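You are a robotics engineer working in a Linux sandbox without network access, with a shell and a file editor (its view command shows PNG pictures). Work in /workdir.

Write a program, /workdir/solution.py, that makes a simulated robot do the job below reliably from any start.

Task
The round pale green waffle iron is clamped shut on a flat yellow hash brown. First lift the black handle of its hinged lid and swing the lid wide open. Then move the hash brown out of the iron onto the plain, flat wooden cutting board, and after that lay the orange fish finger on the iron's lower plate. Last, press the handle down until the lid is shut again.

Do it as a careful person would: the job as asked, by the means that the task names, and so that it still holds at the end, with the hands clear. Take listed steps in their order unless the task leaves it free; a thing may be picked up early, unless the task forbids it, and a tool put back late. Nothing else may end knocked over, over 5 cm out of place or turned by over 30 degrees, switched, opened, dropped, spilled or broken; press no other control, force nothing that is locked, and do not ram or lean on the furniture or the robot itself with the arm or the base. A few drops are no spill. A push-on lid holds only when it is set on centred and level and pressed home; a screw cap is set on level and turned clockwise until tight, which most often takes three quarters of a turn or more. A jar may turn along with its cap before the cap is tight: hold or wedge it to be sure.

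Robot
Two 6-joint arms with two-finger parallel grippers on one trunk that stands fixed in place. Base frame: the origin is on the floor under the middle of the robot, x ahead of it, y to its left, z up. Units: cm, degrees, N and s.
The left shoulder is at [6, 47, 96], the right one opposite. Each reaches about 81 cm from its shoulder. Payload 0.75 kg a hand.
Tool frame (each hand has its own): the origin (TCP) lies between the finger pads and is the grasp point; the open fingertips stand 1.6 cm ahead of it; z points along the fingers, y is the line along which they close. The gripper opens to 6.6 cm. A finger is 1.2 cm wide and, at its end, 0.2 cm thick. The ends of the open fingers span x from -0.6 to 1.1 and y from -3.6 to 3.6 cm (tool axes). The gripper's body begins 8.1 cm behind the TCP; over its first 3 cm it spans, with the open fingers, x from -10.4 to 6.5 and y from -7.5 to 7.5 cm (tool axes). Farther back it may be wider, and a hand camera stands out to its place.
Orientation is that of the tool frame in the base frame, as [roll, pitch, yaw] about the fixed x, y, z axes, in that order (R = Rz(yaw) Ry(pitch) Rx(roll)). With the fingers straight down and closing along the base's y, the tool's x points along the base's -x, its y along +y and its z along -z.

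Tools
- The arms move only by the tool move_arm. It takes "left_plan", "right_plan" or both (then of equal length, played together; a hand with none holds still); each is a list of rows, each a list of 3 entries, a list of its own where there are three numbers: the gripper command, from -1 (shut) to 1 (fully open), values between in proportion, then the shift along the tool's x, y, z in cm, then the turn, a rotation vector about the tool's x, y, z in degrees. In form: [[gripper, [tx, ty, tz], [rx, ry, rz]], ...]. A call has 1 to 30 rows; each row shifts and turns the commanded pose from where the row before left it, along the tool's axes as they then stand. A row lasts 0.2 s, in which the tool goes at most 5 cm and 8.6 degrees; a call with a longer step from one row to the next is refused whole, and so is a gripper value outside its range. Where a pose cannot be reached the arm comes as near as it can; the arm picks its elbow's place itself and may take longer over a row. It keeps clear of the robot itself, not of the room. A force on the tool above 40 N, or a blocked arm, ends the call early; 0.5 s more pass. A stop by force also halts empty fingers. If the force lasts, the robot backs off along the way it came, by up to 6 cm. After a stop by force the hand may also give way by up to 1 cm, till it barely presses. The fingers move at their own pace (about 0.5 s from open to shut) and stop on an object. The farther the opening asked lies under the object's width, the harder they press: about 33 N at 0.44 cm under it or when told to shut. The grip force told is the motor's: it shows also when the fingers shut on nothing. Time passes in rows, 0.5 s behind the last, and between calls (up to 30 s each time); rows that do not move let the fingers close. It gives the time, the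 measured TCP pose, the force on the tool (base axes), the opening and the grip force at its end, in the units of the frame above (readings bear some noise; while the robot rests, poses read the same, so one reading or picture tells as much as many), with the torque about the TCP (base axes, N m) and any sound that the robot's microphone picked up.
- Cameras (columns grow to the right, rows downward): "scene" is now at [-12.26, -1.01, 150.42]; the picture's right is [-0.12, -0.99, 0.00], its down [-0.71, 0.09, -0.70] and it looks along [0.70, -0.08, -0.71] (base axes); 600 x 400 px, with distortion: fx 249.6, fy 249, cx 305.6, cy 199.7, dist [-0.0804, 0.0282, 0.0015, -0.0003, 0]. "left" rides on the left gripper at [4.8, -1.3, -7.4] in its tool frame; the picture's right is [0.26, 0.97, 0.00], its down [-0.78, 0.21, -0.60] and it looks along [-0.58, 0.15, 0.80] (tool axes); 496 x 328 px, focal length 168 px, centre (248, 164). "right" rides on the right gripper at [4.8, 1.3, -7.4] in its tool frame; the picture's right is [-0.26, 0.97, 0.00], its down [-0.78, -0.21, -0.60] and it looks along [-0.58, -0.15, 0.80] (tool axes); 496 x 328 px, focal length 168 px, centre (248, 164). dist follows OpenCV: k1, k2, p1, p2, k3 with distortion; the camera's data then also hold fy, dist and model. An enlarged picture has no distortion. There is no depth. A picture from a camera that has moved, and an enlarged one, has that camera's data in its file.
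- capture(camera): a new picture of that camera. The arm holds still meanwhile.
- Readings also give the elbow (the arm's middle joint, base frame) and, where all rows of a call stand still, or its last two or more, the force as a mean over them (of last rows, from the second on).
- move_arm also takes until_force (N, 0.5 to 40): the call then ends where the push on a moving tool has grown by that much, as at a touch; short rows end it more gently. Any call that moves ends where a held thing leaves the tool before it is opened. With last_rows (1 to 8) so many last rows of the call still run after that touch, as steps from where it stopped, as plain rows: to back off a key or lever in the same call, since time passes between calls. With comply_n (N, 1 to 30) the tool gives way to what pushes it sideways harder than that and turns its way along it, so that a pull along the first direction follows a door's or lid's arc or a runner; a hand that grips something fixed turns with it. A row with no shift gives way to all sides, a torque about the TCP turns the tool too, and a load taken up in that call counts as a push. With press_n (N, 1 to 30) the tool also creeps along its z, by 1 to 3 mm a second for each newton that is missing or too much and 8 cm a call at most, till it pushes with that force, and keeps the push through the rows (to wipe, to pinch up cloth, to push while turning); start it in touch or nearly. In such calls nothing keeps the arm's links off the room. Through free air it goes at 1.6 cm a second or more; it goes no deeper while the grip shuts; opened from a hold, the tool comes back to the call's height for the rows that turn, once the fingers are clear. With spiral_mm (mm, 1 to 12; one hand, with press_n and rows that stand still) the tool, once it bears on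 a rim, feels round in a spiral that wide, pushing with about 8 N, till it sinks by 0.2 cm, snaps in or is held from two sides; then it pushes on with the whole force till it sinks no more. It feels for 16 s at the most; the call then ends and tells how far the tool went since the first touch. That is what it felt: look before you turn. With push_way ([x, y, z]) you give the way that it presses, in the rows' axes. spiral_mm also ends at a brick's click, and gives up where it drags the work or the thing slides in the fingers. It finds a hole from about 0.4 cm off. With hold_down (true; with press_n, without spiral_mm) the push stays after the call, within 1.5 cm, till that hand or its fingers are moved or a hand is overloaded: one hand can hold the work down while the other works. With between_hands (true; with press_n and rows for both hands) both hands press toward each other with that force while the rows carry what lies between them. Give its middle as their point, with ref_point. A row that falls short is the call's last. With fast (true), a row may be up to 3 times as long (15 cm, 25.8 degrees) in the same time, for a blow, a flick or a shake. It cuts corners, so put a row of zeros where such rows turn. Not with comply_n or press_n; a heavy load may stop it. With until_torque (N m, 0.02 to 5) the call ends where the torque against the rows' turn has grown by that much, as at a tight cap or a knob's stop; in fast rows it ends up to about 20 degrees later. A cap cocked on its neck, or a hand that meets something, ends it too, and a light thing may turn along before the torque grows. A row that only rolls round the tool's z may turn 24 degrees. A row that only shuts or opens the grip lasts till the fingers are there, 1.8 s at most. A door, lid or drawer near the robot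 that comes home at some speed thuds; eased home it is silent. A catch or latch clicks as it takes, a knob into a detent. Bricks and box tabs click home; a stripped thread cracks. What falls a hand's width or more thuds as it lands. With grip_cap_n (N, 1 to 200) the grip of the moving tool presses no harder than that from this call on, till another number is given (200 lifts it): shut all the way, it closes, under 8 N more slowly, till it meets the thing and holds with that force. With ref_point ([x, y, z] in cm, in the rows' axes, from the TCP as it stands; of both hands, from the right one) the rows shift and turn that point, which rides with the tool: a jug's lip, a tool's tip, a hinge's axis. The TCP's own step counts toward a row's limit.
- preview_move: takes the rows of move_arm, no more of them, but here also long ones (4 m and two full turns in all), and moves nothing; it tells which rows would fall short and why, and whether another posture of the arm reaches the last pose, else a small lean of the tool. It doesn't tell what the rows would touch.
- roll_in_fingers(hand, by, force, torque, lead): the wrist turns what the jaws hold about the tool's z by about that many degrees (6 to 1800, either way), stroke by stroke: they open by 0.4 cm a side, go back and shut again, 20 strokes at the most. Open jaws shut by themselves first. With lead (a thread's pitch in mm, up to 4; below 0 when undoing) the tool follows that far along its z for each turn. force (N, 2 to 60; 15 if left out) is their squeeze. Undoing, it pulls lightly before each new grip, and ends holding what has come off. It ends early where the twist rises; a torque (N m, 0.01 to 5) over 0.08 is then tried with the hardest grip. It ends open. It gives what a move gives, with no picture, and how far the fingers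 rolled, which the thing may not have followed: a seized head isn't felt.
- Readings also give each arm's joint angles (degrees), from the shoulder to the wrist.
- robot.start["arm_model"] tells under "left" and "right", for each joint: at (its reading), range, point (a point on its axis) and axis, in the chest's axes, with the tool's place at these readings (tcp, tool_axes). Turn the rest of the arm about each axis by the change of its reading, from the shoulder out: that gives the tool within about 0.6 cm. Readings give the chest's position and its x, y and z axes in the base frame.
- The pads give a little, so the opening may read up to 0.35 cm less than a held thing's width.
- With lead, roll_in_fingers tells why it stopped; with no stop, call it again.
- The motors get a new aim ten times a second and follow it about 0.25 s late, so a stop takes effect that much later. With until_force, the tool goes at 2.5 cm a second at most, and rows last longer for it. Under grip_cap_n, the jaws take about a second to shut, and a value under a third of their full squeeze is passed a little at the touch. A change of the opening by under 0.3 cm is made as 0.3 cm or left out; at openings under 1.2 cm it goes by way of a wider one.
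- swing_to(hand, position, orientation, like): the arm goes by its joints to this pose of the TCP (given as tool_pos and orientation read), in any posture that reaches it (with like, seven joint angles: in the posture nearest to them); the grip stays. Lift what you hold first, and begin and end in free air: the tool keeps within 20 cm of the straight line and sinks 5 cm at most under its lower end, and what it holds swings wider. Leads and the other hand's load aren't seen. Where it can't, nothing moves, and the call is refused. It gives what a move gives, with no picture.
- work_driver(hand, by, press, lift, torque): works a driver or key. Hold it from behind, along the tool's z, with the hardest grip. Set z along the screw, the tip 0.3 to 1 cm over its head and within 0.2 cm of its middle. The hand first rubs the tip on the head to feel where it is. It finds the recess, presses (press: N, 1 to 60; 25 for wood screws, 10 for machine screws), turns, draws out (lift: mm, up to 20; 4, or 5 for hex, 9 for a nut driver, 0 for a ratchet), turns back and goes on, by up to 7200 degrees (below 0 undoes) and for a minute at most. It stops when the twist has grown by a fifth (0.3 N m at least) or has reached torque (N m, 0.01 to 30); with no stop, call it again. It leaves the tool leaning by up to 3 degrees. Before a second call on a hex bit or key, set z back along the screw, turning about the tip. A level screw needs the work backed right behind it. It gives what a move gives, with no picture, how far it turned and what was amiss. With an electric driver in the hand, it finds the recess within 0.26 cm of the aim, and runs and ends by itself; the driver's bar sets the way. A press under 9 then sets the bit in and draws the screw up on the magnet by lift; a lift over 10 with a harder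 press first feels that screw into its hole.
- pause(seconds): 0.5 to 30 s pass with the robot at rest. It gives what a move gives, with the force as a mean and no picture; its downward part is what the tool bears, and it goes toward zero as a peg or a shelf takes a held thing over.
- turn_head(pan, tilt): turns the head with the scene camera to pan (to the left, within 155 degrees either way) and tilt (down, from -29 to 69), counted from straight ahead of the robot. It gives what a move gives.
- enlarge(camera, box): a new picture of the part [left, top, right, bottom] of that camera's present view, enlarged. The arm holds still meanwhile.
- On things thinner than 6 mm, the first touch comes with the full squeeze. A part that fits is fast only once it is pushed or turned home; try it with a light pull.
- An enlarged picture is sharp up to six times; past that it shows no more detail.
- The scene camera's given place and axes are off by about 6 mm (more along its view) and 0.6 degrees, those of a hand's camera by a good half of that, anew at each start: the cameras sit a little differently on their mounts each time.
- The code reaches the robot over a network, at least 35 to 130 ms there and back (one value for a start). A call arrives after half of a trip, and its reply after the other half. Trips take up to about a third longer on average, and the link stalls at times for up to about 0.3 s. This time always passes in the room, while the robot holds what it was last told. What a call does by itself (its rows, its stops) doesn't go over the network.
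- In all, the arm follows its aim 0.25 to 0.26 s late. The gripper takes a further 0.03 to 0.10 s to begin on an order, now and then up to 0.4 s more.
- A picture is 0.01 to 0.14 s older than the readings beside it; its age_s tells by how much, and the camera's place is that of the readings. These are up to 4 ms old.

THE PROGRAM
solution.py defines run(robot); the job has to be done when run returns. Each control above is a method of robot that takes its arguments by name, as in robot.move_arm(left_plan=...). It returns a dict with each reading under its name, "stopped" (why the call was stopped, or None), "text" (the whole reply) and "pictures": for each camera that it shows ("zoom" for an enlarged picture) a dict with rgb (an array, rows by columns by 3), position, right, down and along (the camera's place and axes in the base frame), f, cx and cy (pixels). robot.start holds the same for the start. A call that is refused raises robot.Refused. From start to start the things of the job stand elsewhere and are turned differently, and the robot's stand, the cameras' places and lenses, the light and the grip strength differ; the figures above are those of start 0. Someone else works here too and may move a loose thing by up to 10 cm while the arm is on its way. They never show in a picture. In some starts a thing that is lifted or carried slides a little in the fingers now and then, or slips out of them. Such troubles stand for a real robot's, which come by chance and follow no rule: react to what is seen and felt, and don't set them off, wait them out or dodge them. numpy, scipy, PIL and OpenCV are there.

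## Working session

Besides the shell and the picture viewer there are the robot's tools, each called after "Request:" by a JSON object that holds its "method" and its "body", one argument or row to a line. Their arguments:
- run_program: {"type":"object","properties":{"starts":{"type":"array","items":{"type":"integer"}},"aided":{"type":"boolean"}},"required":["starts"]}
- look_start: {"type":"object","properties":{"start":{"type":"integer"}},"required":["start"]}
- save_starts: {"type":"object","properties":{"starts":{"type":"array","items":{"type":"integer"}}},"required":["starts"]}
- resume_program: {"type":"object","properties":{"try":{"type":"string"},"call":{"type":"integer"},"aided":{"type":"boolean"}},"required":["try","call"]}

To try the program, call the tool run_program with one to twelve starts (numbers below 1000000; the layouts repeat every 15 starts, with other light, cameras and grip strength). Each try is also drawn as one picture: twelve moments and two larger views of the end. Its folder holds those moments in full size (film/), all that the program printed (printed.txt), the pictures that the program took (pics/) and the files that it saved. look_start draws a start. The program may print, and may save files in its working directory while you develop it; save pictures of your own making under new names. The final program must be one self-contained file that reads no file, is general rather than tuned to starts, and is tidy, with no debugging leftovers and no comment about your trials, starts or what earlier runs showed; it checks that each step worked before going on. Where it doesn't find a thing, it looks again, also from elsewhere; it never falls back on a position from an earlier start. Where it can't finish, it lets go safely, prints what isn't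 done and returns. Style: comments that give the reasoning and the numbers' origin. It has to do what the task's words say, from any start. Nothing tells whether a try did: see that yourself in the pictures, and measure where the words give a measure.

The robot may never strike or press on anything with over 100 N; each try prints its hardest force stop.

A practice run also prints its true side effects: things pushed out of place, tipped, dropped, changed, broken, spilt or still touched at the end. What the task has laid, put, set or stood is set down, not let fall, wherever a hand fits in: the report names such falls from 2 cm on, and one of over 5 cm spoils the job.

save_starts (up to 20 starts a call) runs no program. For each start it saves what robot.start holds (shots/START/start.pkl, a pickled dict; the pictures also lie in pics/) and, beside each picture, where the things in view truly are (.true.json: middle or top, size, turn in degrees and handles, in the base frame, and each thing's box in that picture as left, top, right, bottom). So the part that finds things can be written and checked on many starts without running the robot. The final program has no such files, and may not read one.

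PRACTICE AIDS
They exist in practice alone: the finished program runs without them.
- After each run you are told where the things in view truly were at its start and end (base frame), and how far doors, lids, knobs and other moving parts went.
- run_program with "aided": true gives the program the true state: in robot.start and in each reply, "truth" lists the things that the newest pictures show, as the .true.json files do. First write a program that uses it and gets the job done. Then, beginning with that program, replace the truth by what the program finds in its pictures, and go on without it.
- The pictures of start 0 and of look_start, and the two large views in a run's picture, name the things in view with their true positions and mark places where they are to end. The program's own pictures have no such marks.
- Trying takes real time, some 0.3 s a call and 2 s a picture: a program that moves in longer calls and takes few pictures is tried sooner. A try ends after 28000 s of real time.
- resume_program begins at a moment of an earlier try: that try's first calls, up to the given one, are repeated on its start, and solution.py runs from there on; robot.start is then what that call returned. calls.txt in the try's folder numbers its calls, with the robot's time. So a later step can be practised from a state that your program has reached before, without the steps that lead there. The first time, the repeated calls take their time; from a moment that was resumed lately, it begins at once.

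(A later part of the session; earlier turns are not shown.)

```bash
cd /workdir; cat build.sh; wc -l src/*; cat src/10_geom.py src/20_sizes.py src/30_vision.py
```

```text
#!/bin/sh
# build.sh [python line for the debug part]
cd /workdir; (cat src/10_geom.py src/20_sizes.py src/30_vision.py src/40_room.py src/50_arm.py src/60_job.py; echo; echo "$1"; cat src/dbg.py) > solution.py
   98 src/10_geom.py
   62 src/20_sizes.py
  179 src/30_vision.py
  180 src/40_room.py
  171 src/50_arm.py
  275 src/60_job.py
   68 src/dbg.py
 1033 total
from contextlib import suppress
from copy import copy
from itertools import product

import cv2
import numpy as np

UP = np.array([0.0, 0.0, 1.0])
FINGERS_DOWN = np.diag([-1.0, 1.0, -1.0])


# ---------------------------------------------------------------- geometry

def turn(vector):
    """Rotation matrix of a rotation vector in degrees."""
    return cv2.Rodrigues(np.radians(np.asarray(vector, float)))[0]


def turn_vector(matrix):
    return np.degrees(cv2.Rodrigues(matrix)[0][:, 0])


def attitude(heading, lean):
    """Tool axes with the fingers leant from straight down toward a heading; they close level."""
    return turn([0, 0, heading]) @ turn([0, -lean, 0]) @ FINGERS_DOWN


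def heading_of(vector):
    return np.degrees(np.arctan2(vector[1], vector[0]))


def wrap(angle, period=360.0):
    return (angle + period / 2) % period - period / 2


class Pose:
    """A place p and axes R (as columns)."""

    def __init__(self, p, R):
        self.p, self.R = np.array(p, float), R

    def __matmul__(self, other):
        return Pose(self.at(other.p), self.R @ other.R)

    def at(self, points):
        return np.asarray(points, float) @ self.R.T + self.p

    def inverse(self):
        return Pose(-self.R.T @ self.p, self.R.T)

    def shifted(self, shift):
        return Pose(self.p + shift, self.R)

    def raised(self, height):
        return self.shifted(height * UP)

    def backed(self, distance):
        return self.shifted(-distance * self.R[:, 2])

    def between(self, other, share):
        return Pose(self.p + share * (other.p - self.p), self.R @ turn(share * turn_vector(self.R.T @ other.R)))

    def toward(self, other, cm, degrees):
        """Evenly spaced poses up to the other one, no further apart than given."""
        spin = np.linalg.norm(turn_vector(self.R.T @ other.R))
        n = int(max(np.linalg.norm(other.p - self.p) / cm, spin / degrees)) + 1
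        return [self.between(other, k / n) for k in range(1, n + 1)]

    @property
    def yaw(self):
        return heading_of(self.R[:, 0])


def level(place, yaw):
    return Pose(place, turn([0, 0, yaw]))


def slab(corners, bottom, top, corner, edge):
    """Points whose convex hull is a flat body; its corners, given by their middles, and its
    edges are rounded with these radii."""
    profile = [(corner - edge + edge * np.cos(e), z) for e in np.radians([0, 45, 90])
               for z in (bottom + edge - edge * np.sin(e), top - edge + edge * np.sin(e))]
    return np.vstack([lathe(profile, 15) + [x, y, 0] for x, y in corners])


def brick(low, high, radius):
    corners = [(x, y) for x in (low[0] + radius, high[0] - radius)
               for y in (low[1] + radius, high[1] - radius)]
    return slab(corners, low[2], high[2], radius, radius)


def lathe(profile, step=5):
    """Points on level circles, one for each (radius, height)."""
    a = np.radians(np.arange(0, 360, step))
    return np.vstack([np.column_stack([r * np.cos(a), r * np.sin(a), np.full(len(a), z)])
                      for r, z in profile])


# ---------------------------------------------------------------- sizes (cm)

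FULL_OPENING = 6.6
# Cuts through a finger, measured in the hand cameras' pictures: the tool's z, the span in x, and
# the span in y from the pad's plane outward. The last two are the finger's holder.
FINGER = np.array([[1.6, -0.3, 0.7, 0.0, 0.15], [-1.5, -1.31, 1.38, 0.26, 1.34],
                   [-3.4, -2.0, 1.9, 0.4, 2.3], [-5.0, -2.0, 1.9, 0.4, 3.4], [-8.1, -2.0, 1.9, 0.4, 3.6]])
PAD = np.array([0.2, 0.0, 0.9])         # the middle of the pads' last 1.4 cm, which take flat food

# The things, measured in enlarged pictures. Each has its origin under its middle, on what bears
# it; the iron's x runs from the handle to the hinge.
RADIUS, WELL_RADIUS, PLATE, RIM = 7.0, 6.5, 4.8, 7.15
HINGE = np.array([7.8, 0.0, 7.4])
BASE = lathe([(RADIUS, 0.35), (RADIUS, RIM)])
WELL = lathe([(WELL_RADIUS, RIM)])
PANEL = brick([-8.2, -2.92, 0.46], [-6.9, 2.92, 4.55], 0.27)
LID = lathe([(RADIUS, RIM + 0.1), (RADIUS, 8.5), (4.9, 9.96)])
HANDLE = brick([-10.1, -1.75, 7.65], [-6.9, 1.75, 8.75], 0.33)
BOARD = brick([-10.0, -6.5, 0.0], [10.0, 6.5, 1.2], 0.48)
FISH_FINGER = brick([-4.25, -1.3, 0.0], [4.25, 1.3, 1.6], 0.5)
TRIANGLE, CORNER = np.array([[1.6, 0.0], [-1.6, 2.0], [-1.6, -2.0]]), 1.1
HASH_BROWN = slab(TRIANGLE, 0.0, 1.6, CORNER, 0.5)


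def finger(opening, side, cuts=FINGER, margin=0.0):
    """The corners of one finger's cuts in the tool frame, grown by a margin."""
    return np.array([[x, side * (opening / 2 + y), z + margin] for z, x0, x1, y0, y1 in cuts
                     for x in (x0 - margin, x1 + margin) for y in (y0 - margin, y1 + margin)])


def hand_points(opening):
    """Points on the fingers' edges and in the rail, the mount, the camera and the wrist behind."""
    cuts = np.column_stack([np.interp(np.arange(-1.6, 8.1, 0.4), -FINGER[:, 0], each) for each in FINGER.T])
    blocks = (([-2.8, -7.5, -11.5], [2.8, 7.5, -8.1]), ([-10.4, -2.3, -13.0], [-2.0, 2.3, -8.1]),
              ([3.5, -2.6, -10.0], [6.2, 2.6, -6.8]), ([-4.5, -4.5, -24.0], [4.5, 4.5, -12.0]))
    return np.vstack([finger(opening, side, cuts) for side in (1, -1)]
                     + [list(product(*np.linspace(low, high, 6).T)) for low, high in blocks])


def across_triangle(k):
    """The hash brown is held between a corner and the side opposite: middle, side's heading, width."""
    corner, a, b = np.roll(TRIANGLE, k, axis=0)
    foot = a + (b - a) * ((corner - a) @ (b - a)) / ((b - a) @ (b - a))
    return (corner + foot) / 2, heading_of(b - a), np.linalg.norm(corner - foot) + 2 * CORNER


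def lid_at(angle):
    """The lid's frame in the iron's."""
    R = turn([0, angle, 0])
    return Pose(HINGE - R @ HINGE, R)


def iron_parts(angle, with_well):
    lid = lid_at(angle)
    parts = [("green", BASE), ("green", lid.at(LID)), ("black", lid.at(HANDLE)), ("black", PANEL)]
    return parts + [("black", WELL)] if with_well else parts


def placed(parts, pose):
    return [(colour, pose.at(points)) for colour, points in parts]


# ---------------------------------------------------------------- pictures

def colour_maps(rgb):
    """For each colour sought, a map that is high on it. The camera's colour cast is taken out
    first, by making the greyish pixels, which are mostly the counter, grey."""
    rgb = cv2.GaussianBlur(rgb.astype(np.float32), (0, 0), 0.7) + 1
    tint = rgb / rgb[..., 1:2]
    greyish = (np.abs(tint - 1).max(axis=2) < 0.2) & (rgb.min(axis=2) > 70) & (rgb.max(axis=2) < 250)
    r, g, b = cv2.split(rgb / np.median(tint[greyish], axis=0) if greyish.any() else rgb)
    # The 40 keeps the grain of dark pixels from passing as green. Wood is as orange as the hash
    # brown, but has less green in it.
    return {"black": -(r + g + b) / 765,
            "green": np.clip(8 * (g - r) / (r + g + b + 40), -0.1, 0.45),
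            "orange": (r - b) / 255,
            "yellow": (r - b + 2 * np.minimum(2 * g - r - b, r - b)) / 255}


class View:
    """A pinhole picture, its camera's pose, and maps that are high on each colour sought."""

    def __init__(self, picture):
        self.f, self.centre = picture["f"], np.array([picture["cx"], picture["cy"]])
        self.camera = Pose(picture["position"],
                           np.column_stack([picture[k] for k in ("right", "down", "along")]))
        self.rgb = picture["rgb"]
        self.lens = np.array([[self.f, 0, self.centre[0]], [0, self.f, self.centre[1]], [0, 0, 1]])
        self.distortion = np.array(picture.get("dist", np.zeros(5)), float)
        if self.distortion.any():
            self.rgb = cv2.undistort(self.rgb, self.lens, self.distortion)
        self.maps = colour_maps(self.rgb)
        self.hidden = np.zeros(self.rgb.shape[:2], np.uint8)

    def hiding(self, mask):
        view = copy(self)
        view.hidden = self.hidden | mask
        return view

    def project(self, points):
        local = self.camera.inverse().at(np.atleast_2d(points))
        return self.centre + self.f * local[:, :2] / np.maximum(local[:, 2:], 0.5)

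    def ray(self, pixel):
        """The way to a pixel, scaled to one cm of depth."""
        return self.camera.R @ np.r_[(pixel - self.centre) / self.f, 1]

    def depth(self, point):
        return (point - self.camera.p) @ self.camera.R[:, 2]

    def on_level(self, pixel, z):
        ray = self.ray(pixel)
        return self.camera.p + ray * (z - self.camera.p[2]) / min(ray[2], -1e-3)

    def hull(self, points):
        return cv2.convexHull(self.project(points).astype(np.float32))

    def silhouette(self, points, grow=0):
        mask, hull = np.zeros_like(self.hidden), np.rint(self.hull(points)).astype(np.int32)
        cv2.fillConvexPoly(mask, hull, 1)
        if grow:
            cv2.polylines(mask, [hull], True, 1, 2 * grow + 1)
        return mask

    def outline(self, points):
        """Stations three pixels apart on a convex body's outline: a function that gives them from
        the body's points, wherever these are, and their outward normals in the picture."""
        pixels = self.project(points)
        a = cv2.convexHull(pixels.astype(np.float32), returnPoints=False)[:, 0]
        b = np.roll(a, -1)
        sides = pixels[b] - pixels[a]
        lengths = np.linalg.norm(sides, axis=1) + 1e-9
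        run = np.r_[0, np.cumsum(lengths)]
        stations = np.linspace(0, run[-1], int(np.clip(run[-1] / 3, 1, 400)), endpoint=False)
        k = np.searchsorted(run, stations, "right") - 1
        share = ((stations - run[k]) / lengths[k])[:, None]
        return (lambda moved: moved[a[k]] * (1 - share) + moved[b[k]] * share,
                sides[k, ::-1] * [1, -1] / lengths[k, None])

    def edges(self, colour, pixels, normals, reach):
        """Along each normal, the pixel where the colour ends, and whether it clearly does."""
        offsets = np.arange(-reach - 3, reach + 4, dtype=np.float32)
        lines = (pixels[:, None] + normals[:, None] * offsets[:, None]).astype(np.float32)
        profile = cv2.remap(self.maps[colour], lines[..., 0], lines[..., 1], cv2.INTER_LINEAR,
                            borderMode=cv2.BORDER_REPLICATE)
        drop = cv2.filter2D(profile, -1, np.array([[1, 2, 0, -2, -1]], np.float32) / 3)
        nearness = np.exp(-0.5 * (offsets / reach) ** 2) * (np.abs(offsets) <= reach)
        k, rows = np.argmax(drop * nearness, axis=1).clip(1, len(offsets) - 2), np.arange(len(pixels))
        before, peak, after = (drop[rows, k + d] for d in (-1, 0, 1))
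        fine = np.clip(0.5 * (before - after) / np.minimum(before - 2 * peak + after, -1e-6), -1, 1)
        return pixels + normals * (offsets[k] + fine)[:, None], peak > 0.06

    def clear_at(self, pixels, covered):
        column, row = np.rint(pixels).astype(int).T
        rows, columns = covered.shape
        inside = (column > 2) & (column < columns - 3) & (row > 2) & (row < rows - 3)
        return inside & (covered[row.clip(0, rows - 1), column.clip(0, columns - 1)] == 0)

    def covers(self, parts):
        """For each part, where its outline cannot be seen: parts of one colour merge, and the
        black ones stand in front."""
        masks = [self.silhouette(points, 2) for _, points in parts]
        return [self.hidden + sum(mask for j, (mask, (other, _)) in enumerate(zip(masks, parts))
                                  if j != i and other in (colour, "black"))
                for i, (colour, _) in enumerate(parts)]

    def patches(self, colour):
        """Outlines of the patches of a colour. The light differs, so several thresholds are tried."""
        for threshold in np.arange(0.06, self.maps[colour].max(), 0.05):
            mask = (self.maps[colour] > threshold).astype(np.uint8)
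            for contour in cv2.findContours(mask, cv2.RETR_LIST, cv2.CHAIN_APPROX_SIMPLE)[0]:
                if cv2.contourArea(contour) > 40:
                    yield contour.astype(np.float32)


def fit(view, parts_at, doubt, start, reaches=(12, 8, 6, 4, 3, 3)):
    """Lays the outlines of convex parts on the picture's edges, seeking ever fewer pixels away.

    parts_at(x) gives the parts as (colour, points) for the unknowns x; doubt is how far each of
    these is expected from zero. Returns x and the share of the visible outline that is on an edge.
    """
    x, doubt, agreeing = np.array(start, float), np.array(doubt, float), 0.0
    for reach in reaches:
        parts, found, visible = parts_at(x), [], 0
        for (colour, points), covered in zip(parts, view.covers(parts)):
            stations, normals = view.outline(points)
            pixels = view.project(stations(points))
            edges, sharp = view.edges(colour, pixels, normals, reach)
            clear = view.clear_at(pixels, covered)
            visible += clear.sum()
            found.append((stations, edges, normals, clear & sharp))

        def misses(x):
            return np.concatenate([((view.project(stations(points)) - edges) * normals).sum(axis=1)[use]
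                                   for (stations, edges, normals, use), (_, points) in zip(found, parts_at(x))])

        if len(misses(x)) < 20:
            return x, 0.0
        slopes = np.array([misses(x + 1e-3 * e) - misses(x) for e in np.eye(len(x))]) / 1e-3
        for _ in range(4):              # Gauss-Newton steps; stray edges get little weight
            miss = misses(x)
            weighted = slopes / (1 + (4 * miss / reach) ** 2)
            x = x - np.linalg.solve(weighted @ slopes.T + np.diag(doubt ** -2),
                                    weighted @ miss + x / doubt ** 2)
        agreeing = (np.abs(misses(x)) < 1.3).sum() / visible
    return x, agreeing


def nudged(pose, x):
    """The pose shifted by x[:3] and turned in place by x[3:]."""
    return Pose(pose.p + x[:3], turn(x[3:]) @ pose.R)


def best_shift(view, parts, reach):
    """The shift in cm, across the view, that lays the parts' silhouettes best on their colours."""
    score = np.zeros((2 * reach + 1,) * 2, np.float32)
    for (colour, points), covered in zip(parts, view.covers(parts)):
        inside = view.silhouette(points)
        outer = (view.silhouette(points, 4) - inside) * (covered == 0)
        inner = (inside - cv2.erode(inside, np.ones((9, 9)))) * (covered == 0)
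        if inner.any() and outer.any():
            stencil = (inner / inner.sum() - outer / outer.sum()).astype(np.float32)
            padded = cv2.copyMakeBorder(view.maps[colour], *[reach] * 4, cv2.BORDER_REPLICATE)
            score += cv2.matchTemplate(padded, stencil, cv2.TM_CCORR)
    shift = np.array(cv2.minMaxLoc(score)[3]) - reach
    middle = np.vstack([points for _, points in parts]).mean(axis=0)
    return view.camera.R[:, :2] @ shift * view.depth(middle) / view.f


def likeness(patch, hull):
    """Common area over joint area of a patch and a convex outline."""
    own = cv2.convexHull(patch)
    common = cv2.intersectConvexConvex(own, hull)[0] * cv2.contourArea(patch) / cv2.contourArea(own)
    return common / (cv2.contourArea(patch) + cv2.contourArea(hull) - common)


def middle_of(patch):
    moments = cv2.moments(cv2.convexHull(patch))
    return np.array([moments["m10"], moments["m01"]]) / moments["m00"]
```

```bash
cd /workdir; cat src/40_room.py src/50_arm.py
```

```text
# ---------------------------------------------------------------- finding the things

class Missed(Exception):
    """A try at a step went wrong; the text says how."""


class Unfinished(Exception):
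    """A step cannot be done; the text says why."""


class Thing:
    """A flat thing that lies on the counter, the board or the iron's plate."""

    def __init__(self, name, colour, points, yaws, holds=()):
        self.name, self.colour, self.points, self.yaws, self.holds = name, colour, points, yaws, holds
        self.height = points[:, 2].max()
        self.pose, self.set_down = None, False

    def parts(self, pose=None):
        return placed([(self.colour, self.points)], pose or self.pose)


class Room:
    """Where the things are, as the scene camera sees them."""

    def __init__(self, robot):
        self.robot = robot
        self.iron, self.lid = None, 0.0
        self.board = Thing("cutting board", "orange", BOARD, range(0, 180, 15))
        self.hash_brown = Thing("hash brown", "yellow", HASH_BROWN, range(0, 360, 30),
                                [across_triangle(k) for k in range(3)])
        self.fish_finger = Thing("fish finger", "orange", FISH_FINGER, range(0, 180, 15),
                                 [((x, 0.0), 0.0, 2.6) for x in (0.0, -1.2, 1.2)])

    def iron_parts(self):
        return placed(iron_parts(self.lid, self.lid > 60), self.iron)

    def overviews(self):
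        """Scene pictures: first as the head stands, then with it turned."""
        yield View(self.robot.capture(camera="scene")["pictures"]["scene"])
        for pan in (25, -25, 0):
            self.robot.turn_head(pan=pan, tilt=42)
            yield View(self.robot.capture(camera="scene")["pictures"]["scene"])

    def closeup(self, overview, middle, radius):
        """An enlarged picture of this many cm round a place."""
        local = overview.camera.inverse().at([middle])
        pixel = cv2.projectPoints(local, np.zeros(3), np.zeros(3), overview.lens, overview.distortion)[0][0, 0]
        half, size = np.array([1.5, 1.0]) * radius * overview.f / local[0, 2], overview.hidden.shape[::-1]
        half = np.minimum(half, np.array(size) / 2 - 1)
        pixel = np.clip(pixel, half, size - half - 1)
        box = np.r_[pixel - half, pixel + half].astype(int).tolist()
        return View(self.robot.enlarge(camera="scene", box=box)["pictures"]["zoom"])

    def find_iron(self):
        """Finds the iron's pose, and with it the counter's height, and the lid's angle."""
        for overview in self.overviews():
            for guess in ([self.iron] if self.iron else []) + self.iron_guesses(overview):
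                view = self.closeup(overview, guess.p + 12 * UP, 17)
                fits = [self.fit_iron(view, level(guess.p, guess.yaw), self.lid)]
                if fits[0][0] < 0.8:
                    fits += [self.fit_iron(view, level(guess.p, guess.yaw + by), angle)
                             for by in (0, 25, -25, 50, -50) for angle in (0, 20, 45, 70, 95)]
                agreeing, pose, angle = max(fits, key=lambda each: each[0])
                DBG(view, placed(iron_parts(angle, angle > 60), pose), f"iron {pose.p} {pose.yaw:.1f} lid {angle:.1f} a{agreeing:.2f} n{len(fits)}")
                if agreeing > 0.65:
                    self.iron, self.lid = pose, angle
                    return
        raise Unfinished("the waffle iron is not to be seen")

    @staticmethod
    def iron_guesses(view):
        """Places for green patches that look like the iron's body; their size tells the distance."""
        body, guesses = np.vstack([BASE, LID]) - 5 * UP, []
        for patch in view.patches("green"):
            ray = view.ray(middle_of(patch))
            at_one_metre = view.hull(body + view.camera.p + 100 * ray)
            depth = 100 * np.sqrt(cv2.contourArea(at_one_metre) / cv2.contourArea(cv2.convexHull(patch)))
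            place = view.camera.p + depth * ray
            if np.linalg.norm(place - view.camera.p) < 150:
                guesses.append((likeness(patch, view.hull(body + place)), level(place - 5 * UP, 0)))
        return best_few(guesses)

    @staticmethod
    def fit_iron(view, guess, angle):
        def parts_at(x):
            return placed(iron_parts(angle + x[4], angle > 60), level(guess.p + x[:3], guess.yaw + x[3]))

        start = np.r_[best_shift(view, parts_at(np.zeros(5)), 50), 0, 0]
        x, agreeing = fit(view, parts_at, [5, 5, 5, 20, 10], start, (24, 18, 12, 8, 6, 4, 3, 3))
        return agreeing, level(guess.p + x[:3], guess.yaw + x[3]), angle + x[4]

    def in_well(self, place):
        return np.linalg.norm((place - self.iron.p)[:2]) < WELL_RADIUS

    def over_board(self, points):
        return (np.abs(self.board.pose.inverse().at(points)[..., :2]) < BOARD.max(axis=0)[:2]).all()

    def place_at(self, view, pixel, thing):
        """Where a thing seen at this pixel lies: on the plate, on the board or on the counter."""
        on_plate, on_board, on_counter = (
            view.on_level(pixel, self.iron.p[2] + height + thing.height / 2) - thing.height / 2 * UP
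            for height in (PLATE, self.board.height, 0))
        if thing is self.board:
            return on_counter
        return on_plate if self.in_well(on_plate) else on_board if self.over_board(on_board) else on_counter

    def spot(self, thing, view, enlarged):
        """Looks for a thing in a picture and takes its pose from there; False if it is not seen."""
        guesses = []
        for patch in view.patches(thing.colour):
            place = self.place_at(view, middle_of(patch), thing)
            size = cv2.contourArea(patch) / cv2.contourArea(view.hull(thing.points + place))
            if 0.4 < size < 2 and np.linalg.norm(place[:2]) < 100:
                poses = [level(place, yaw) for yaw in thing.yaws]
                guesses += [(likeness(patch, view.hull(pose.at(thing.points))), pose) for pose in poses]
        for guess in best_few(guesses):
            close = self.closeup(view, guess.p, np.ptp(thing.points[:, 0]) / 2 + 5) if enlarged else view
            if self.confirm(thing, close, [level(guess.p, yaw) for yaw in thing.yaws], 0.05):
                return True
        return False

    def follow(self, thing, view):
        """Corrects a thing's pose by a hand's close view; False if it is no longer about there.
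        In the well the plate tells its height; elsewhere its size in the picture has to."""
        guess = thing.pose.shifted(best_shift(view, thing.parts(), 30))
        if self.in_well(thing.pose.p):
            return self.confirm(thing, view, [Pose(view.on_level(view.project(guess.p)[0], thing.pose.p[2]), guess.R)], 0.02)
        return self.confirm(thing, view, [guess], 1.0)

    def confirm(self, thing, view, guesses, height_doubt):
        """Fits a thing's outline from each guess, and takes the best pose if it agrees well."""
        def fitted(guess):
            def pose_at(x):
                return level(guess.p + x[:3], guess.yaw + x[3])

            x, agreeing = fit(view, lambda x: thing.parts(pose_at(x)), [3, 3, height_doubt, 20],
                              np.zeros(4), (24, 16, 10, 6, 4, 3))
            return agreeing, pose_at(x)

        view = view.hiding(self.behind_iron(view, guesses[0].p))
        agreeing, pose = max(map(fitted, guesses), key=lambda each: each[0])
        DBG(view, thing.parts(pose), f"{thing.name} {pose.p} {pose.yaw:.1f} a{agreeing:.2f}")
        if agreeing > 0.7:
            thing.pose = pose
        return agreeing > 0.7

    def behind_iron(self, view, place):
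        """The pixels in which the iron would hide a thing at this place."""
        if self.in_well(place):
            return 1 - cv2.erode(view.silhouette(self.iron.at(WELL)), np.ones((5, 5)))
        farther = np.linalg.norm((place - view.camera.p)[:2]) > np.linalg.norm((self.iron.p - view.camera.p)[:2])
        return sum(view.silhouette(points, 2) for _, points in self.iron_parts()) * farther

    def clearance(self, points):
        """The least distance of these points from the iron's wall, panel, lid and handle."""
        def gap(points, low, high):
            beyond = np.maximum(low - points, points - high)
            return (np.linalg.norm(beyond.clip(0), axis=1) + beyond.max(axis=1).clip(None, 0)).min()

        def round_about(points):
            return np.column_stack([np.hypot(points[:, 0], points[:, 1]), points[:, 2]])

        by_base = self.iron.inverse().at(points)
        by_lid = lid_at(self.lid).inverse().at(by_base)
        return min(gap(round_about(by_base), [WELL_RADIUS, 0], [RADIUS, RIM]),
                   gap(round_about(by_lid), [-RADIUS, RIM - 0.2], [RADIUS, LID[:, 2].max()]),
                   gap(by_base, PANEL.min(axis=0), PANEL.max(axis=0)),
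                   gap(by_lid, HANDLE.min(axis=0), HANDLE.max(axis=0)))


def best_few(guesses):
    """Of (likeness, pose) the three likeliest poses that are alike enough and lie apart."""
    kept = []
    for alike, pose in sorted(guesses, key=lambda each: -each[0]):
        if alike > 0.5 and all(np.linalg.norm(pose.p - other.p) > 4 for other in kept):
            kept.append(pose)
    return kept[:3]


# ---------------------------------------------------------------- one arm

class Arm:
    """Moves one hand to poses in the room, allowing for joint friction and for misread poses."""

    def __init__(self, robot, side):
        self.robot, self.side, self.reply = robot, side, robot.start
        model, chest = robot.start["arm_model"][side], np.array(robot.start["chest position"])
        self.zero, self.limits = np.array(model["at"]), np.array(model["range"])
        self.points, self.axes = np.array(model["point"]) + chest, np.array(model["axis"])
        self.tool = Pose(model["tcp"] + chest, turn(turn_vector(np.array(model["tool_axes"]).T)))
        self.shoulder = self.points[1]
        self.command = self.home = self.read()
        self.grip, self.out = 1.0, False
        self.way = np.zeros(7)          # the way each joint last turned: +1 or -1
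        self.bias = np.zeros(7)         # what the joints rest off their command beyond lag()
        self.error = Pose(np.zeros(3), np.eye(3))    # true pose against the reading
        self.mount = self.home.inverse() @ View(robot.start["pictures"][side]).camera

    def reading(self, name):
        return self.reply[f"{self.side}_{name}"]

    def read(self):
        roll, pitch, yaw = self.reading("orientation")
        return Pose(self.reading("tool_pos"), turn([0, 0, yaw]) @ turn([0, pitch, 0]) @ turn([roll, 0, 0]))

    @property
    def pose(self):
        read = self.read()
        return Pose(read.p + self.error.p, self.error.R @ read.R)

    def as_read(self, pose):
        return Pose(pose.p - self.error.p, self.error.R.T @ pose.R)

    def correct(self, true):
        read = self.read()
        self.error = Pose(true.p - read.p, true.R @ read.R.T)

    def forward(self, joints):
        """The tool's pose at these joint angles, and its change per degree of each."""
        link, axes, points = Pose(np.zeros(3), np.eye(3)), [], []
        for point, axis, angle in zip(self.points, self.axes, joints - self.zero):
            axes.append(link.R @ axis)
            points.append(link.at(point))
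            R = turn(axis * angle)
            link = link @ Pose(point - R @ point, R)
        tool = link @ self.tool
        return tool, np.hstack([np.radians(np.cross(axes, tool.p - points)), axes]).T

    def joints_for(self, pose, near=None):
        """Joint angles for a pose as read, or None where this posture does not reach it."""
        joints = np.array(self.reading("joint angles") if near is None else near, float)
        for _ in range(40):
            tool, slopes = self.forward(joints)
            miss = np.r_[pose.p - tool.p, turn_vector(pose.R @ tool.R.T)]
            if np.abs(miss).max() < 0.005:
                return joints
            step = np.linalg.solve(slopes.T @ slopes + 1e-5 * np.eye(7), slopes.T @ miss)
            joints = np.clip(joints + step / max(1, np.abs(step).max() / 15), *self.limits.T)
        return None

    def lag(self, pose, way):
        """Degrees that the joints rest off their command; the shoulder's grows with the reach."""
        shoulder = 0.02 * np.linalg.norm((pose.p - self.shoulder)[:2])
        return (np.array([0, shoulder, 0, 0.1, 0, 0.3, 0])
                - way * np.array([0.17, 0.88 * shoulder, 0, 0.45, 0.2, 0.2, 0.17]))

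    def send(self, commands, **options):
        """Plays command poses as rows."""
        rows = []
        for target in commands:
            for step in self.command.toward(target, 4.9, 8.4):      # a row's limits
                row = self.command.inverse() @ step
                rows.append([self.grip, row.p.tolist(), turn_vector(row.R).tolist()])
                self.command = step
        for first in range(0, len(rows), 30):
            self.reply = self.robot.move_arm(**{f"{self.side}_plan": rows[first:first + 30]}, **options)
            if self.reply["stopped"] or "out of reach" in self.reply["text"]:
                self.command = self.read()
            if self.reply["stopped"]:
                raise Missed(f"the {self.side} arm stopped: {self.reply['stopped']}")

    def move(self, *poses, pace=2.5, free=True):
        """Goes through the poses, pace cm a row. Free moves touch nothing, so they teach the bias."""
        last = self.read()
        joints = farthest = self.joints_for(last)
        commands = []
        for target in map(self.as_read, poses):
            for last in last.toward(target, pace, 2.4 * pace):
                joints = self.joints_for(last, joints)
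                if joints is None:
                    raise Missed(f"the {self.side} arm does not reach {np.round(target.p)}")
                # A joint turns back only for 0.15 degrees or more: the swing through its dead
                # band would add more error than a smaller step removes.
                step = joints - farthest
                moves = (step * self.way > 0) | (np.abs(step) > 0.15)
                self.way = np.where(moves, np.sign(step), self.way)
                farthest = np.where(moves, joints, farthest)
                commands.append(self.forward(farthest - self.lag(last, self.way) - self.bias)[0])
        self.out = True
        self.send(commands)
        if free:
            self.bias += self.joints_for(self.read(), joints) - farthest

    def settle(self, pose, within=0.25):
        for _ in range(3):
            if np.linalg.norm(self.pose.p - pose.p) > within:
                self.move(pose, pace=1.0)

    def withdraw(self):
        """Eases off what the fingers touch, backs out along them and goes home."""
        for _ in range(3):
            if self.out:
                with suppress(Missed):
                    free = self.pose.raised(0.7)
                    self.move(free.backed(0.5), free.backed(7), pace=1.2, free=False)
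                    self.move(self.drawn_in(free.backed(9).raised(4), 3), self.home, pace=3.5)
                    self.out = False

    def set_opening(self, cm, force=200):
        self.grip = float(np.clip(2 * cm / FULL_OPENING - 1, -1, 1))
        self.send([self.command] * 3, grip_cap_n=force)
        return self.reading("grip_width")

    def ease(self, pose):
        """How well the arm reaches a pose: 1 is ample, 0 barely. Friction reads as a force stop
        with the elbow bent by under 35 degrees, and the pose's errors may take 7 more. A straight
        wrist cannot swing sideways."""
        joints = self.joints_for(self.as_read(pose), self.zero)
        return -1.0 if joints is None else min((joints[3] - 42) / 14, (abs(joints[5]) - 4) / 12)

    def drawn_in(self, pose, cm):
        """The pose shifted level toward the shoulder, which bends the elbow."""
        way = (self.shoulder - pose.p) * [1, 1, 0]
        return pose.shifted(cm * way / np.linalg.norm(way))

    def look(self):
        view = View(self.robot.capture(camera=self.side)["pictures"][self.side])
        view.camera = self.mount
        for side in (1, -1):
            view.hidden |= view.silhouette(finger(self.reading("grip_width"), side, FINGER, 0.3))
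        view.camera = self.pose @ self.mount
        return view

    def calibrate_camera(self):
        """Finds the camera's true place on the hand from the open fingertips in its first picture."""
        view = View(self.robot.start["pictures"][self.side])
        view.camera = self.mount
        tips = [("black", finger(FULL_OPENING, side, FINGER[:2])) for side in (1, -1)]
        for side in (1, -1):
            view.hidden |= view.silhouette(finger(FULL_OPENING, side, FINGER[1:3]), 3)
        x, agreeing = fit(view, lambda x: placed(tips, self.mount @ nudged(self.mount, x).inverse()),
                          [0.25] * 6, np.zeros(6), (18, 14, 10, 7, 5, 3, 3))
        DBG(view, placed(tips, self.mount @ nudged(self.mount, x).inverse()), f"cal {np.round(x, 2)} {agreeing:.2f}")
        if agreeing > 0.7:
            self.mount = nudged(self.mount, x)

    def sight(self, view, parts, enough=0.5):
        """Corrects the hand's pose by its view of parts whose places in the room are known.
        False if they are not there: a hand is misread by 4 cm and 13 degrees at the very most."""
        pose = self.pose
        x, agreeing = fit(view, lambda x: placed(parts, pose @ nudged(pose, x).inverse()),
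                          [1, 1, 1, 3, 3, 3], np.r_[-best_shift(view, parts, 30), 0, 0, 0])
        DBG(view, placed(parts, pose @ nudged(pose, x).inverse()), f"sight {self.side} {np.round(x, 2)} {agreeing:.2f}")
        if agreeing < enough or np.linalg.norm(x[:3]) > 4 or np.linalg.norm(x[3:]) > 13:
            return False
        self.correct(nudged(pose, x))
        view.camera = self.pose @ self.mount
        return True
```

```bash
cd /workdir; cat src/60_job.py; cat src/dbg.py 2>/dev/null || cat dbg.py
```

```text
# ---------------------------------------------------------------- the job

WIDE_OPEN = 98.0        # degrees; the lid's stop is at 100, and pushing on it would rock the iron
PAD_HEIGHT = 0.95       # cm above what the food lies on; the fingertips then clear that by 0.1
FOOD_GRIP = 4.5         # N; soft food dents from 7 N on, and the first touch overshoots a little


def at_handle(iron, angle, side):
    """The hand round the handle at a lid angle, coming from the iron's left (+1) or right (-1).
    It leans down at first, to keep its body off the counter, and ends turned toward its shoulder."""
    lid, share = lid_at(angle), np.clip(angle / 100, 0, 1)
    z = attitude(-side * (75 - 20 * share ** 2), 70 + 18 * share)[:, 2]
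    x = -side * np.cross(lid.R[:, 2], z)
    x /= np.linalg.norm(x)
    return iron @ Pose(lid.at([-9.0, side * 1.0, 8.2]), np.column_stack([x, np.cross(z, x), z]))


def on_panel(iron, side):
    """The shut fingers' tip on the top of the control panel, under the handle and off the switch."""
    R = attitude(-side * 66, 48) @ turn([0, 0, -side * 40])
    return iron @ Pose([-7.7, side * 2.2, PANEL[:, 2].max()] - R @ [0.6, 0, 1.6], R)


class Job:
    def __init__(self, robot):
        self.room = Room(robot)
        self.arms = {1: Arm(robot, "left"), -1: Arm(robot, "right")}
        for arm in self.arms.values():
            arm.calibrate_camera()

    def persist(self, reached, attempt, tries=6):
        """Looks, and tries again until a step is seen to be done."""
        while not reached():
            tries -= 1
            if tries < 0:
                raise Unfinished("it failed at every try")
            try:
                attempt()
            except Missed as miss:
                print(f"Trying again: {miss}")
            finally:
                for arm in self.arms.values():
                    arm.withdraw()

    def find(self, thing):
        """Looks for a thing with the head, then with each hand from beside the iron."""
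        room = self.room
        if any(room.spot(thing, view, enlarged=True) for view in room.overviews()):
            return
        for side, arm in self.arms.items():
            try:
                arm.set_opening(FULL_OPENING)
                arm.move(Pose(room.iron.p + [-14, side * 18, 20], attitude(-side * 20, 15)))
                view = arm.look()
                arm.sight(view, room.iron_parts())
                if room.spot(thing, view, enlarged=False):
                    return
            except Missed as miss:
                print(f"Looking on: {miss}")
            finally:
                arm.withdraw()
        raise Unfinished(f"the {thing.name} is not to be seen")

    def sight_iron(self, arm, *poses):
        """Closes in on the iron, and makes sure at each pose that it is still there."""
        for pose in poses:
            arm.move(pose)
            if not arm.sight(arm.look(), self.room.iron_parts()):
                raise Missed("the iron is not where it was")

    # ---- the lid

    def lid_angle(self):
        self.room.find_iron()
        return self.room.lid

    def lifting_side(self):
        """The side whose arm follows the handle more easily while the other holds the base."""
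        def ease(side):
            arc = [at_handle(self.room.iron, angle, side) for angle in (0, 50, WIDE_OPEN)]
            return min([self.arms[side].ease(pose) for pose in arc]
                       + [self.arms[-side].ease(on_panel(self.room.iron, -side))])

        return max(self.arms, key=ease)

    def near_handle(self, side):
        """Brings the fingers up beside the handle. They will only cage it, with 1.5 cm of play:
        a firm pinch would drag the light iron along with every error of the arm."""
        arm, cage = self.arms[side], at_handle(self.room.iron, self.room.lid, side)
        arm.set_opening(3.2)
        self.sight_iron(arm, cage.backed(11).raised(4), cage.backed(4))
        arm.settle(cage.backed(4))
        return cage

    def swing(self, side, start, end):
        angles = np.linspace(start, end, int(abs(end - start) / 4) + 2)
        self.arms[side].move(*[at_handle(self.room.iron, angle, side) for angle in angles], pace=1.5, free=False)
        self.room.lid = end

    def open_lid(self):
        """The catch holds more than the iron weighs, so one hand holds the base down. The arms
        give about 1 cm for 4 N; both lean in by turns, the holder ahead, until the handle rises."""
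        side = self.lifting_side()
        lifter, holder, press = self.arms[side], self.arms[-side], on_panel(self.room.iron, -side)
        cage = self.near_handle(side)
        holder.set_opening(0.0)
        self.sight_iron(holder, press.backed(9).raised(3), press.backed(2).raised(1))
        holder.settle(press.backed(2).raised(1))
        holder.move(press.raised(0.7), pace=0.8)
        holder.settle(press.raised(0.7))
        holder.move(press.raised(-2), pace=0.5, free=False)
        lifter.move(cage, pace=0.8)
        lifter.settle(cage)
        for angle in self.room.lid + np.arange(4, 33, 2):
            if abs(holder.pose.p[2] - press.p[2]) > 0.8:
                break
            if lifter.pose.p[2] - cage.p[2] > 2.2 or self.room.lid > 10:
                holder.move(press.raised(-2), pace=0.5, free=False)
                self.swing(side, angle, WIDE_OPEN)
                lifter.withdraw()
                return
            holder.move(press.raised(-1.2 - 0.25 * angle), pace=0.5, free=False)
            lifter.move(at_handle(self.room.iron, angle, side), pace=0.5, free=False)
        lifter.move(cage, pace=0.8, free=False)
        raise Missed("the catch did not let go while the base was held down")

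    def shut_lid(self):
        """Swings the lid down and presses the handle, 2 N more at each step, until the catch clicks."""
        side = self.lifting_side()
        arm, cage = self.arms[side], self.near_handle(side)
        arm.move(cage, pace=0.8)
        self.swing(side, self.room.lid, 0)
        shut = at_handle(self.room.iron, 0, side)
        for depth in np.arange(0.5, 7, 0.5):
            if "click" in arm.reply["text"] or arm.pose.p[2] < shut.p[2] - 1.2:
                break
            arm.move(shut.raised(-depth), pace=0.5, free=False)

    # ---- the food

    def lies_on_board(self):
        room, food = self.room, self.room.hash_brown
        room.find_iron()
        self.find(room.board)
        self.find(food)
        return food.set_down and room.over_board(food.pose.at(food.points))

    def lies_on_plate(self):
        room, food = self.room, self.room.fish_finger
        room.find_iron()
        self.find(food)
        return food.set_down and all(map(room.in_well, food.pose.at(food.points)))

    @staticmethod
    def way_in(arm, grasp):
        """Two poses to look from, and one with the fingertips just over the food. The hand's
        camera sees only what lies ahead of the fingers, so the hand backs off along them."""
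        looks = [arm.drawn_in(grasp.backed(cm).raised(0.3 * cm), 0.4 * cm) for cm in (10, 5)]
        return looks + [grasp.raised(1.2).backed(1.5), grasp]

    def way_over(self, arm, grasp, release):
        """Up out of the well, on with the food 2 cm above its rim, a look at the goal, and down."""
        lifted, look = grasp.raised(2.6).backed(1.6), self.way_in(arm, release)[0]
        onward = lifted.between(look, 0.3)
        onward = onward.raised(max(0, self.room.iron.p[2] + RIM + 3.8 - onward.p[2]))
        return [lifted, onward, look, release.raised(2).backed(1.2), release]

    def plan(self, food, goal):
        """The arm and grip that take the food to the goal with most reach and room to spare.
        The hand must lean toward the far goal, so it already leans as much when it grips."""
        def spare(arm, poses, points):
            ease = min(map(arm.ease, poses))
            if ease < -0.5:
                return ease
            # A graze of 0.3 cm is borne: the arm yields by that much under about 1 N.
            way = [step for a, b in zip(poses, poses[1:]) for step in a.toward(b, 3, 10)]
            return min([ease] + [self.room.clearance(step.at(points)) + 0.3 for step in way])

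        best = (-0.5, None)
        for arm, (middle, heading, width), back, lean in product(
                self.arms.values(), food.holds, (0, 180), range(25, 51, 5)):
            R = attitude(heading + back, lean)
            grip = Pose(np.r_[middle, PAD_HEIGHT] - R @ PAD, R)
            grasp, points = food.pose @ grip, hand_points(min(width + 1.6, FULL_OPENING))
            # An off-centre grip lets the food droop, and a steep lean brings the camera low.
            cost = 0.2 * abs(level(np.r_[middle, 0], heading).inverse().at(food.points)[:, 0].mean()) + 0.002 * lean
            picking = min(spare(arm, [arm.home] + self.way_in(arm, grasp), points), 1.3) - cost
            points = np.vstack([points, grip.inverse().at(food.points)])
            for off in (0, 20, -20, 40, -40) if picking > best[0] else ():
                release = level(goal, heading_of(goal - arm.shoulder) + off - heading - back) @ grip
                score = min(picking, spare(arm, self.way_over(arm, grasp, release), points) - cost)
                if score > best[0]:
                    best = (score, (arm, grip, width, release))
        if best[1] is None:
            raise Unfinished(f"no hand has a way to carry the {food.name}")
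        DBGPLAN(best, food)
        return best[1]

    def pick(self, arm, food, grip, width):
        room, opening = self.room, min(width + 1.6, FULL_OPENING)
        arm.set_opening(opening)
        for k in (0, 1):
            arm.move(self.way_in(arm, food.pose @ grip)[k])
            view = arm.look()
            if not arm.sight(view, room.iron_parts()) and room.in_well(food.pose.p):
                raise Missed("the iron is not where it was")
            if not room.follow(food, view):
                raise Missed(f"the {food.name} is not where it was")
        above, grasp = self.way_in(arm, food.pose @ grip)[2:]
        arm.move(above, pace=1.2)
        arm.settle(above, 0.15)
        arm.move(grasp, pace=0.5, free=False)
        for _ in range(3):              # so light a grip may take several seconds to close
            if arm.set_opening(0.0, FOOD_GRIP) < width:
                break
        if abs(arm.reading("grip_width") - width) > 0.6:
            arm.set_opening(opening)
            raise Missed(f"the fingers did not close on the {food.name}")

    def transfer(self, food, goal, landmarks):
        arm, grip, width, release = self.plan(food, goal)
        self.pick(arm, food, grip, width)
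        food.set_down, way_back = False, [food.pose @ grip]
        lifted, onward, look, above, _ = self.way_over(arm, way_back[0], release)

        def holding():
            return abs(arm.reading("grip_width") - width) < 0.6

        def carry(*poses, pace):
            arm.move(*poses, pace=pace)
            way_back[:0] = poses[::-1]
            if not holding():
                raise Missed(f"the {food.name} slipped out")

        try:
            carry(lifted, pace=1.0)
            carry(onward, look, pace=2)
            view = arm.look()
            view.hidden |= view.silhouette((arm.pose @ grip.inverse()).at(food.points), 10)
            if not arm.sight(view, landmarks):
                raise Missed(f"the place for the {food.name} is not where it was")
            carry(above, pace=1.2)
            arm.settle(above)
            arm.move(release.raised(-0.15), pace=0.5, free=False)
            food.set_down = holding()
        except Missed:
            if holding():
                arm.move(*way_back, pace=1.2, free=False)
            raise
        finally:
            arm.set_opening(min(width + 1.2, FULL_OPENING))

    def take_out_hash_brown(self):
        board = self.room.board
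        self.transfer(self.room.hash_brown, board.pose.p + board.height * UP, board.parts())

    def lay_in_fish_finger(self):
        room = self.room
        self.transfer(room.fish_finger, room.iron.p + PLATE * UP, room.iron_parts())


def run(robot):
    job = Job(robot)
    steps = [("open the lid", lambda: job.lid_angle() > 88, job.open_lid),
             ("move the hash brown onto the board", job.lies_on_board, job.take_out_hash_brown),
             ("lay the fish finger on the plate", job.lies_on_plate, job.lay_in_fish_finger),
             ("shut the lid", lambda: job.lid_angle() < 1.0, job.shut_lid),
             ("leave the hash brown on the board", job.lies_on_board, job.take_out_hash_brown)]
    for k, (_, reached, attempt) in enumerate(steps):
        try:
            job.persist(reached, attempt)
        except (Unfinished, Missed, robot.Refused) as trouble:
            print(f"Not done: {'; '.join(step[0] for step in steps[k:])} ({trouble})")
            return
    print("Done.")


import pickle
np.set_printoptions(precision=2, suppress=True, linewidth=200)
_N=[0]
def LOG(*a):
    if _TOFILE[0]:
        with open('log.txt','a') as f: print(*a,file=f)
    else: print(*a)
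_TOFILE=[False]
_run=run
def run(robot):
    _TOFILE[0]=True; _run(robot)
def DBG(view, parts, text):
    if text.startswith('cal'): return
    _N[0]+=1
    if _TOFILE[0]: pickle.dump(dict(png=cv2.imencode('.png',view.rgb)[1],hid=cv2.imencode('.png',view.hidden)[1],f=view.f,c=view.centre,p=view.camera.p,R=view.camera.R,parts=[(k,b.astype(np.float32)) for k,b in parts],text=text),open(f'fit{_N[0]:02d}.pkl','wb'))
    im=view.rgb[:,:,::-1].copy(); im[view.hidden>0]=im[view.hidden>0]*0.7+np.array([60,0,0])
    for k,b in parts: cv2.polylines(im,[(view.hull(b)*16).astype(np.int32)],True,(0,0,255),1,cv2.LINE_AA,4)
    cv2.putText(im,text[-50:],(3,im.shape[0]-6),0,0.45,(0,255,255),1)
    cv2.imwrite(f'dbg{_N[0]:02d}.jpg',im,[1,92]); LOG(f'  dbg{_N[0]:02d}',text)
def DBGPLAN(best,food):
    sc,(arm,grip,width,release)=best; g=food.pose@grip
    LOG(f'  plan {food.name} {arm.side} score {sc:.2f} heading {heading_of(g.R[:,2]):.0f} -> {heading_of(release.R[:,2]):.0f} lean {np.degrees(np.arccos(-g.R[2,2])):.0f} pad {grip.at(PAD)} width {width:.2f}')
def TRUTH(r,name,key='centre'):
    return next((t for t in r.get('truth',[]) if t['name']==name and key in t),None)
def STATE(r):
    l,i=TRUTH(r,'waffle iron lid'),TRUTH(r,'waffle iron'); out=''
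    if l: out+=f" lid {l['now']}"
    if i: out+=f" iron {i['centre']} {i['yaw']} t{i['tilt']}"
    for n in ('hash brown','fish finger'):
        t=TRUTH(r,n)
        if t: out+=f" {n[0]} {t['centre']} {t.get('yaw')} t{t.get('tilt')}"
    return out
_send=Arm.send
def send(self,commands,**o):
    try: _send(self,commands,**o)
    finally:
        r=self.reply; q=self.reading('joint angles')
        extra=[l[:150] for l in r['text'].split('\n') if any(w in l for w in ('reach','sound','click','thud','hear'))]
        LOG(f"{r['t']:.1f} {self.side[0]} p{self.pose.p} c-r{self.command.p-self.read().p} F{np.linalg.norm(self.reading('wrist_force')):.0f} w{self.reading('grip_width')}/{self.reading('grip_force')} q {q[3]:.0f} {q[4]:.0f} {q[5]:.0f}{STATE(r)}",r['stopped'] or '',*extra)
Arm.send=send

_print=print
def print(*a,**k):
    _print(*a,**k)
    if _TOFILE[0] and 'file' not in k: LOG('>>>',*a)

import os
_INJ=dict(drop=_DROP, n=0) if '_DROP' in globals() else None
if _INJ:
    # practice only: let go of the food once per food, at a random share of the way to the goal
    _move=Arm.move; _pick=Job.pick; _seen=set(); _due=[None]
    def pick(self,arm,food,grip,width):
        _pick(self,arm,food,grip,width)
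        if food.name not in _seen:
            _seen.add(food.name); rng=np.random.default_rng(int(abs(arm.home.p[0]*1000+arm.home.p[1]*77777+arm.home.p[2]*333))+len(_seen)); _due[0]=[int(rng.choice([1,1,1,2])),rng.uniform(0,1),width]
    def move(self,*poses,**o):
        if _due[0]:
            if _due[0][0]==0:
                _,share,width=_due[0]; _due[0]=None
                way=[]; last=self.pose
                for p in poses: way+=last.toward(p,1,5); last=p
                k=max(1,int(share*len(way))); _move(self,*way[:k],pace=2); self.set_opening(6.6); print(f'DROP at {self.pose.p}')
                raise Missed('injected drop')
            _due[0][0]-=1
        return _move(self,*poses,**o)
    Arm.move=move; Job.pick=pick
```

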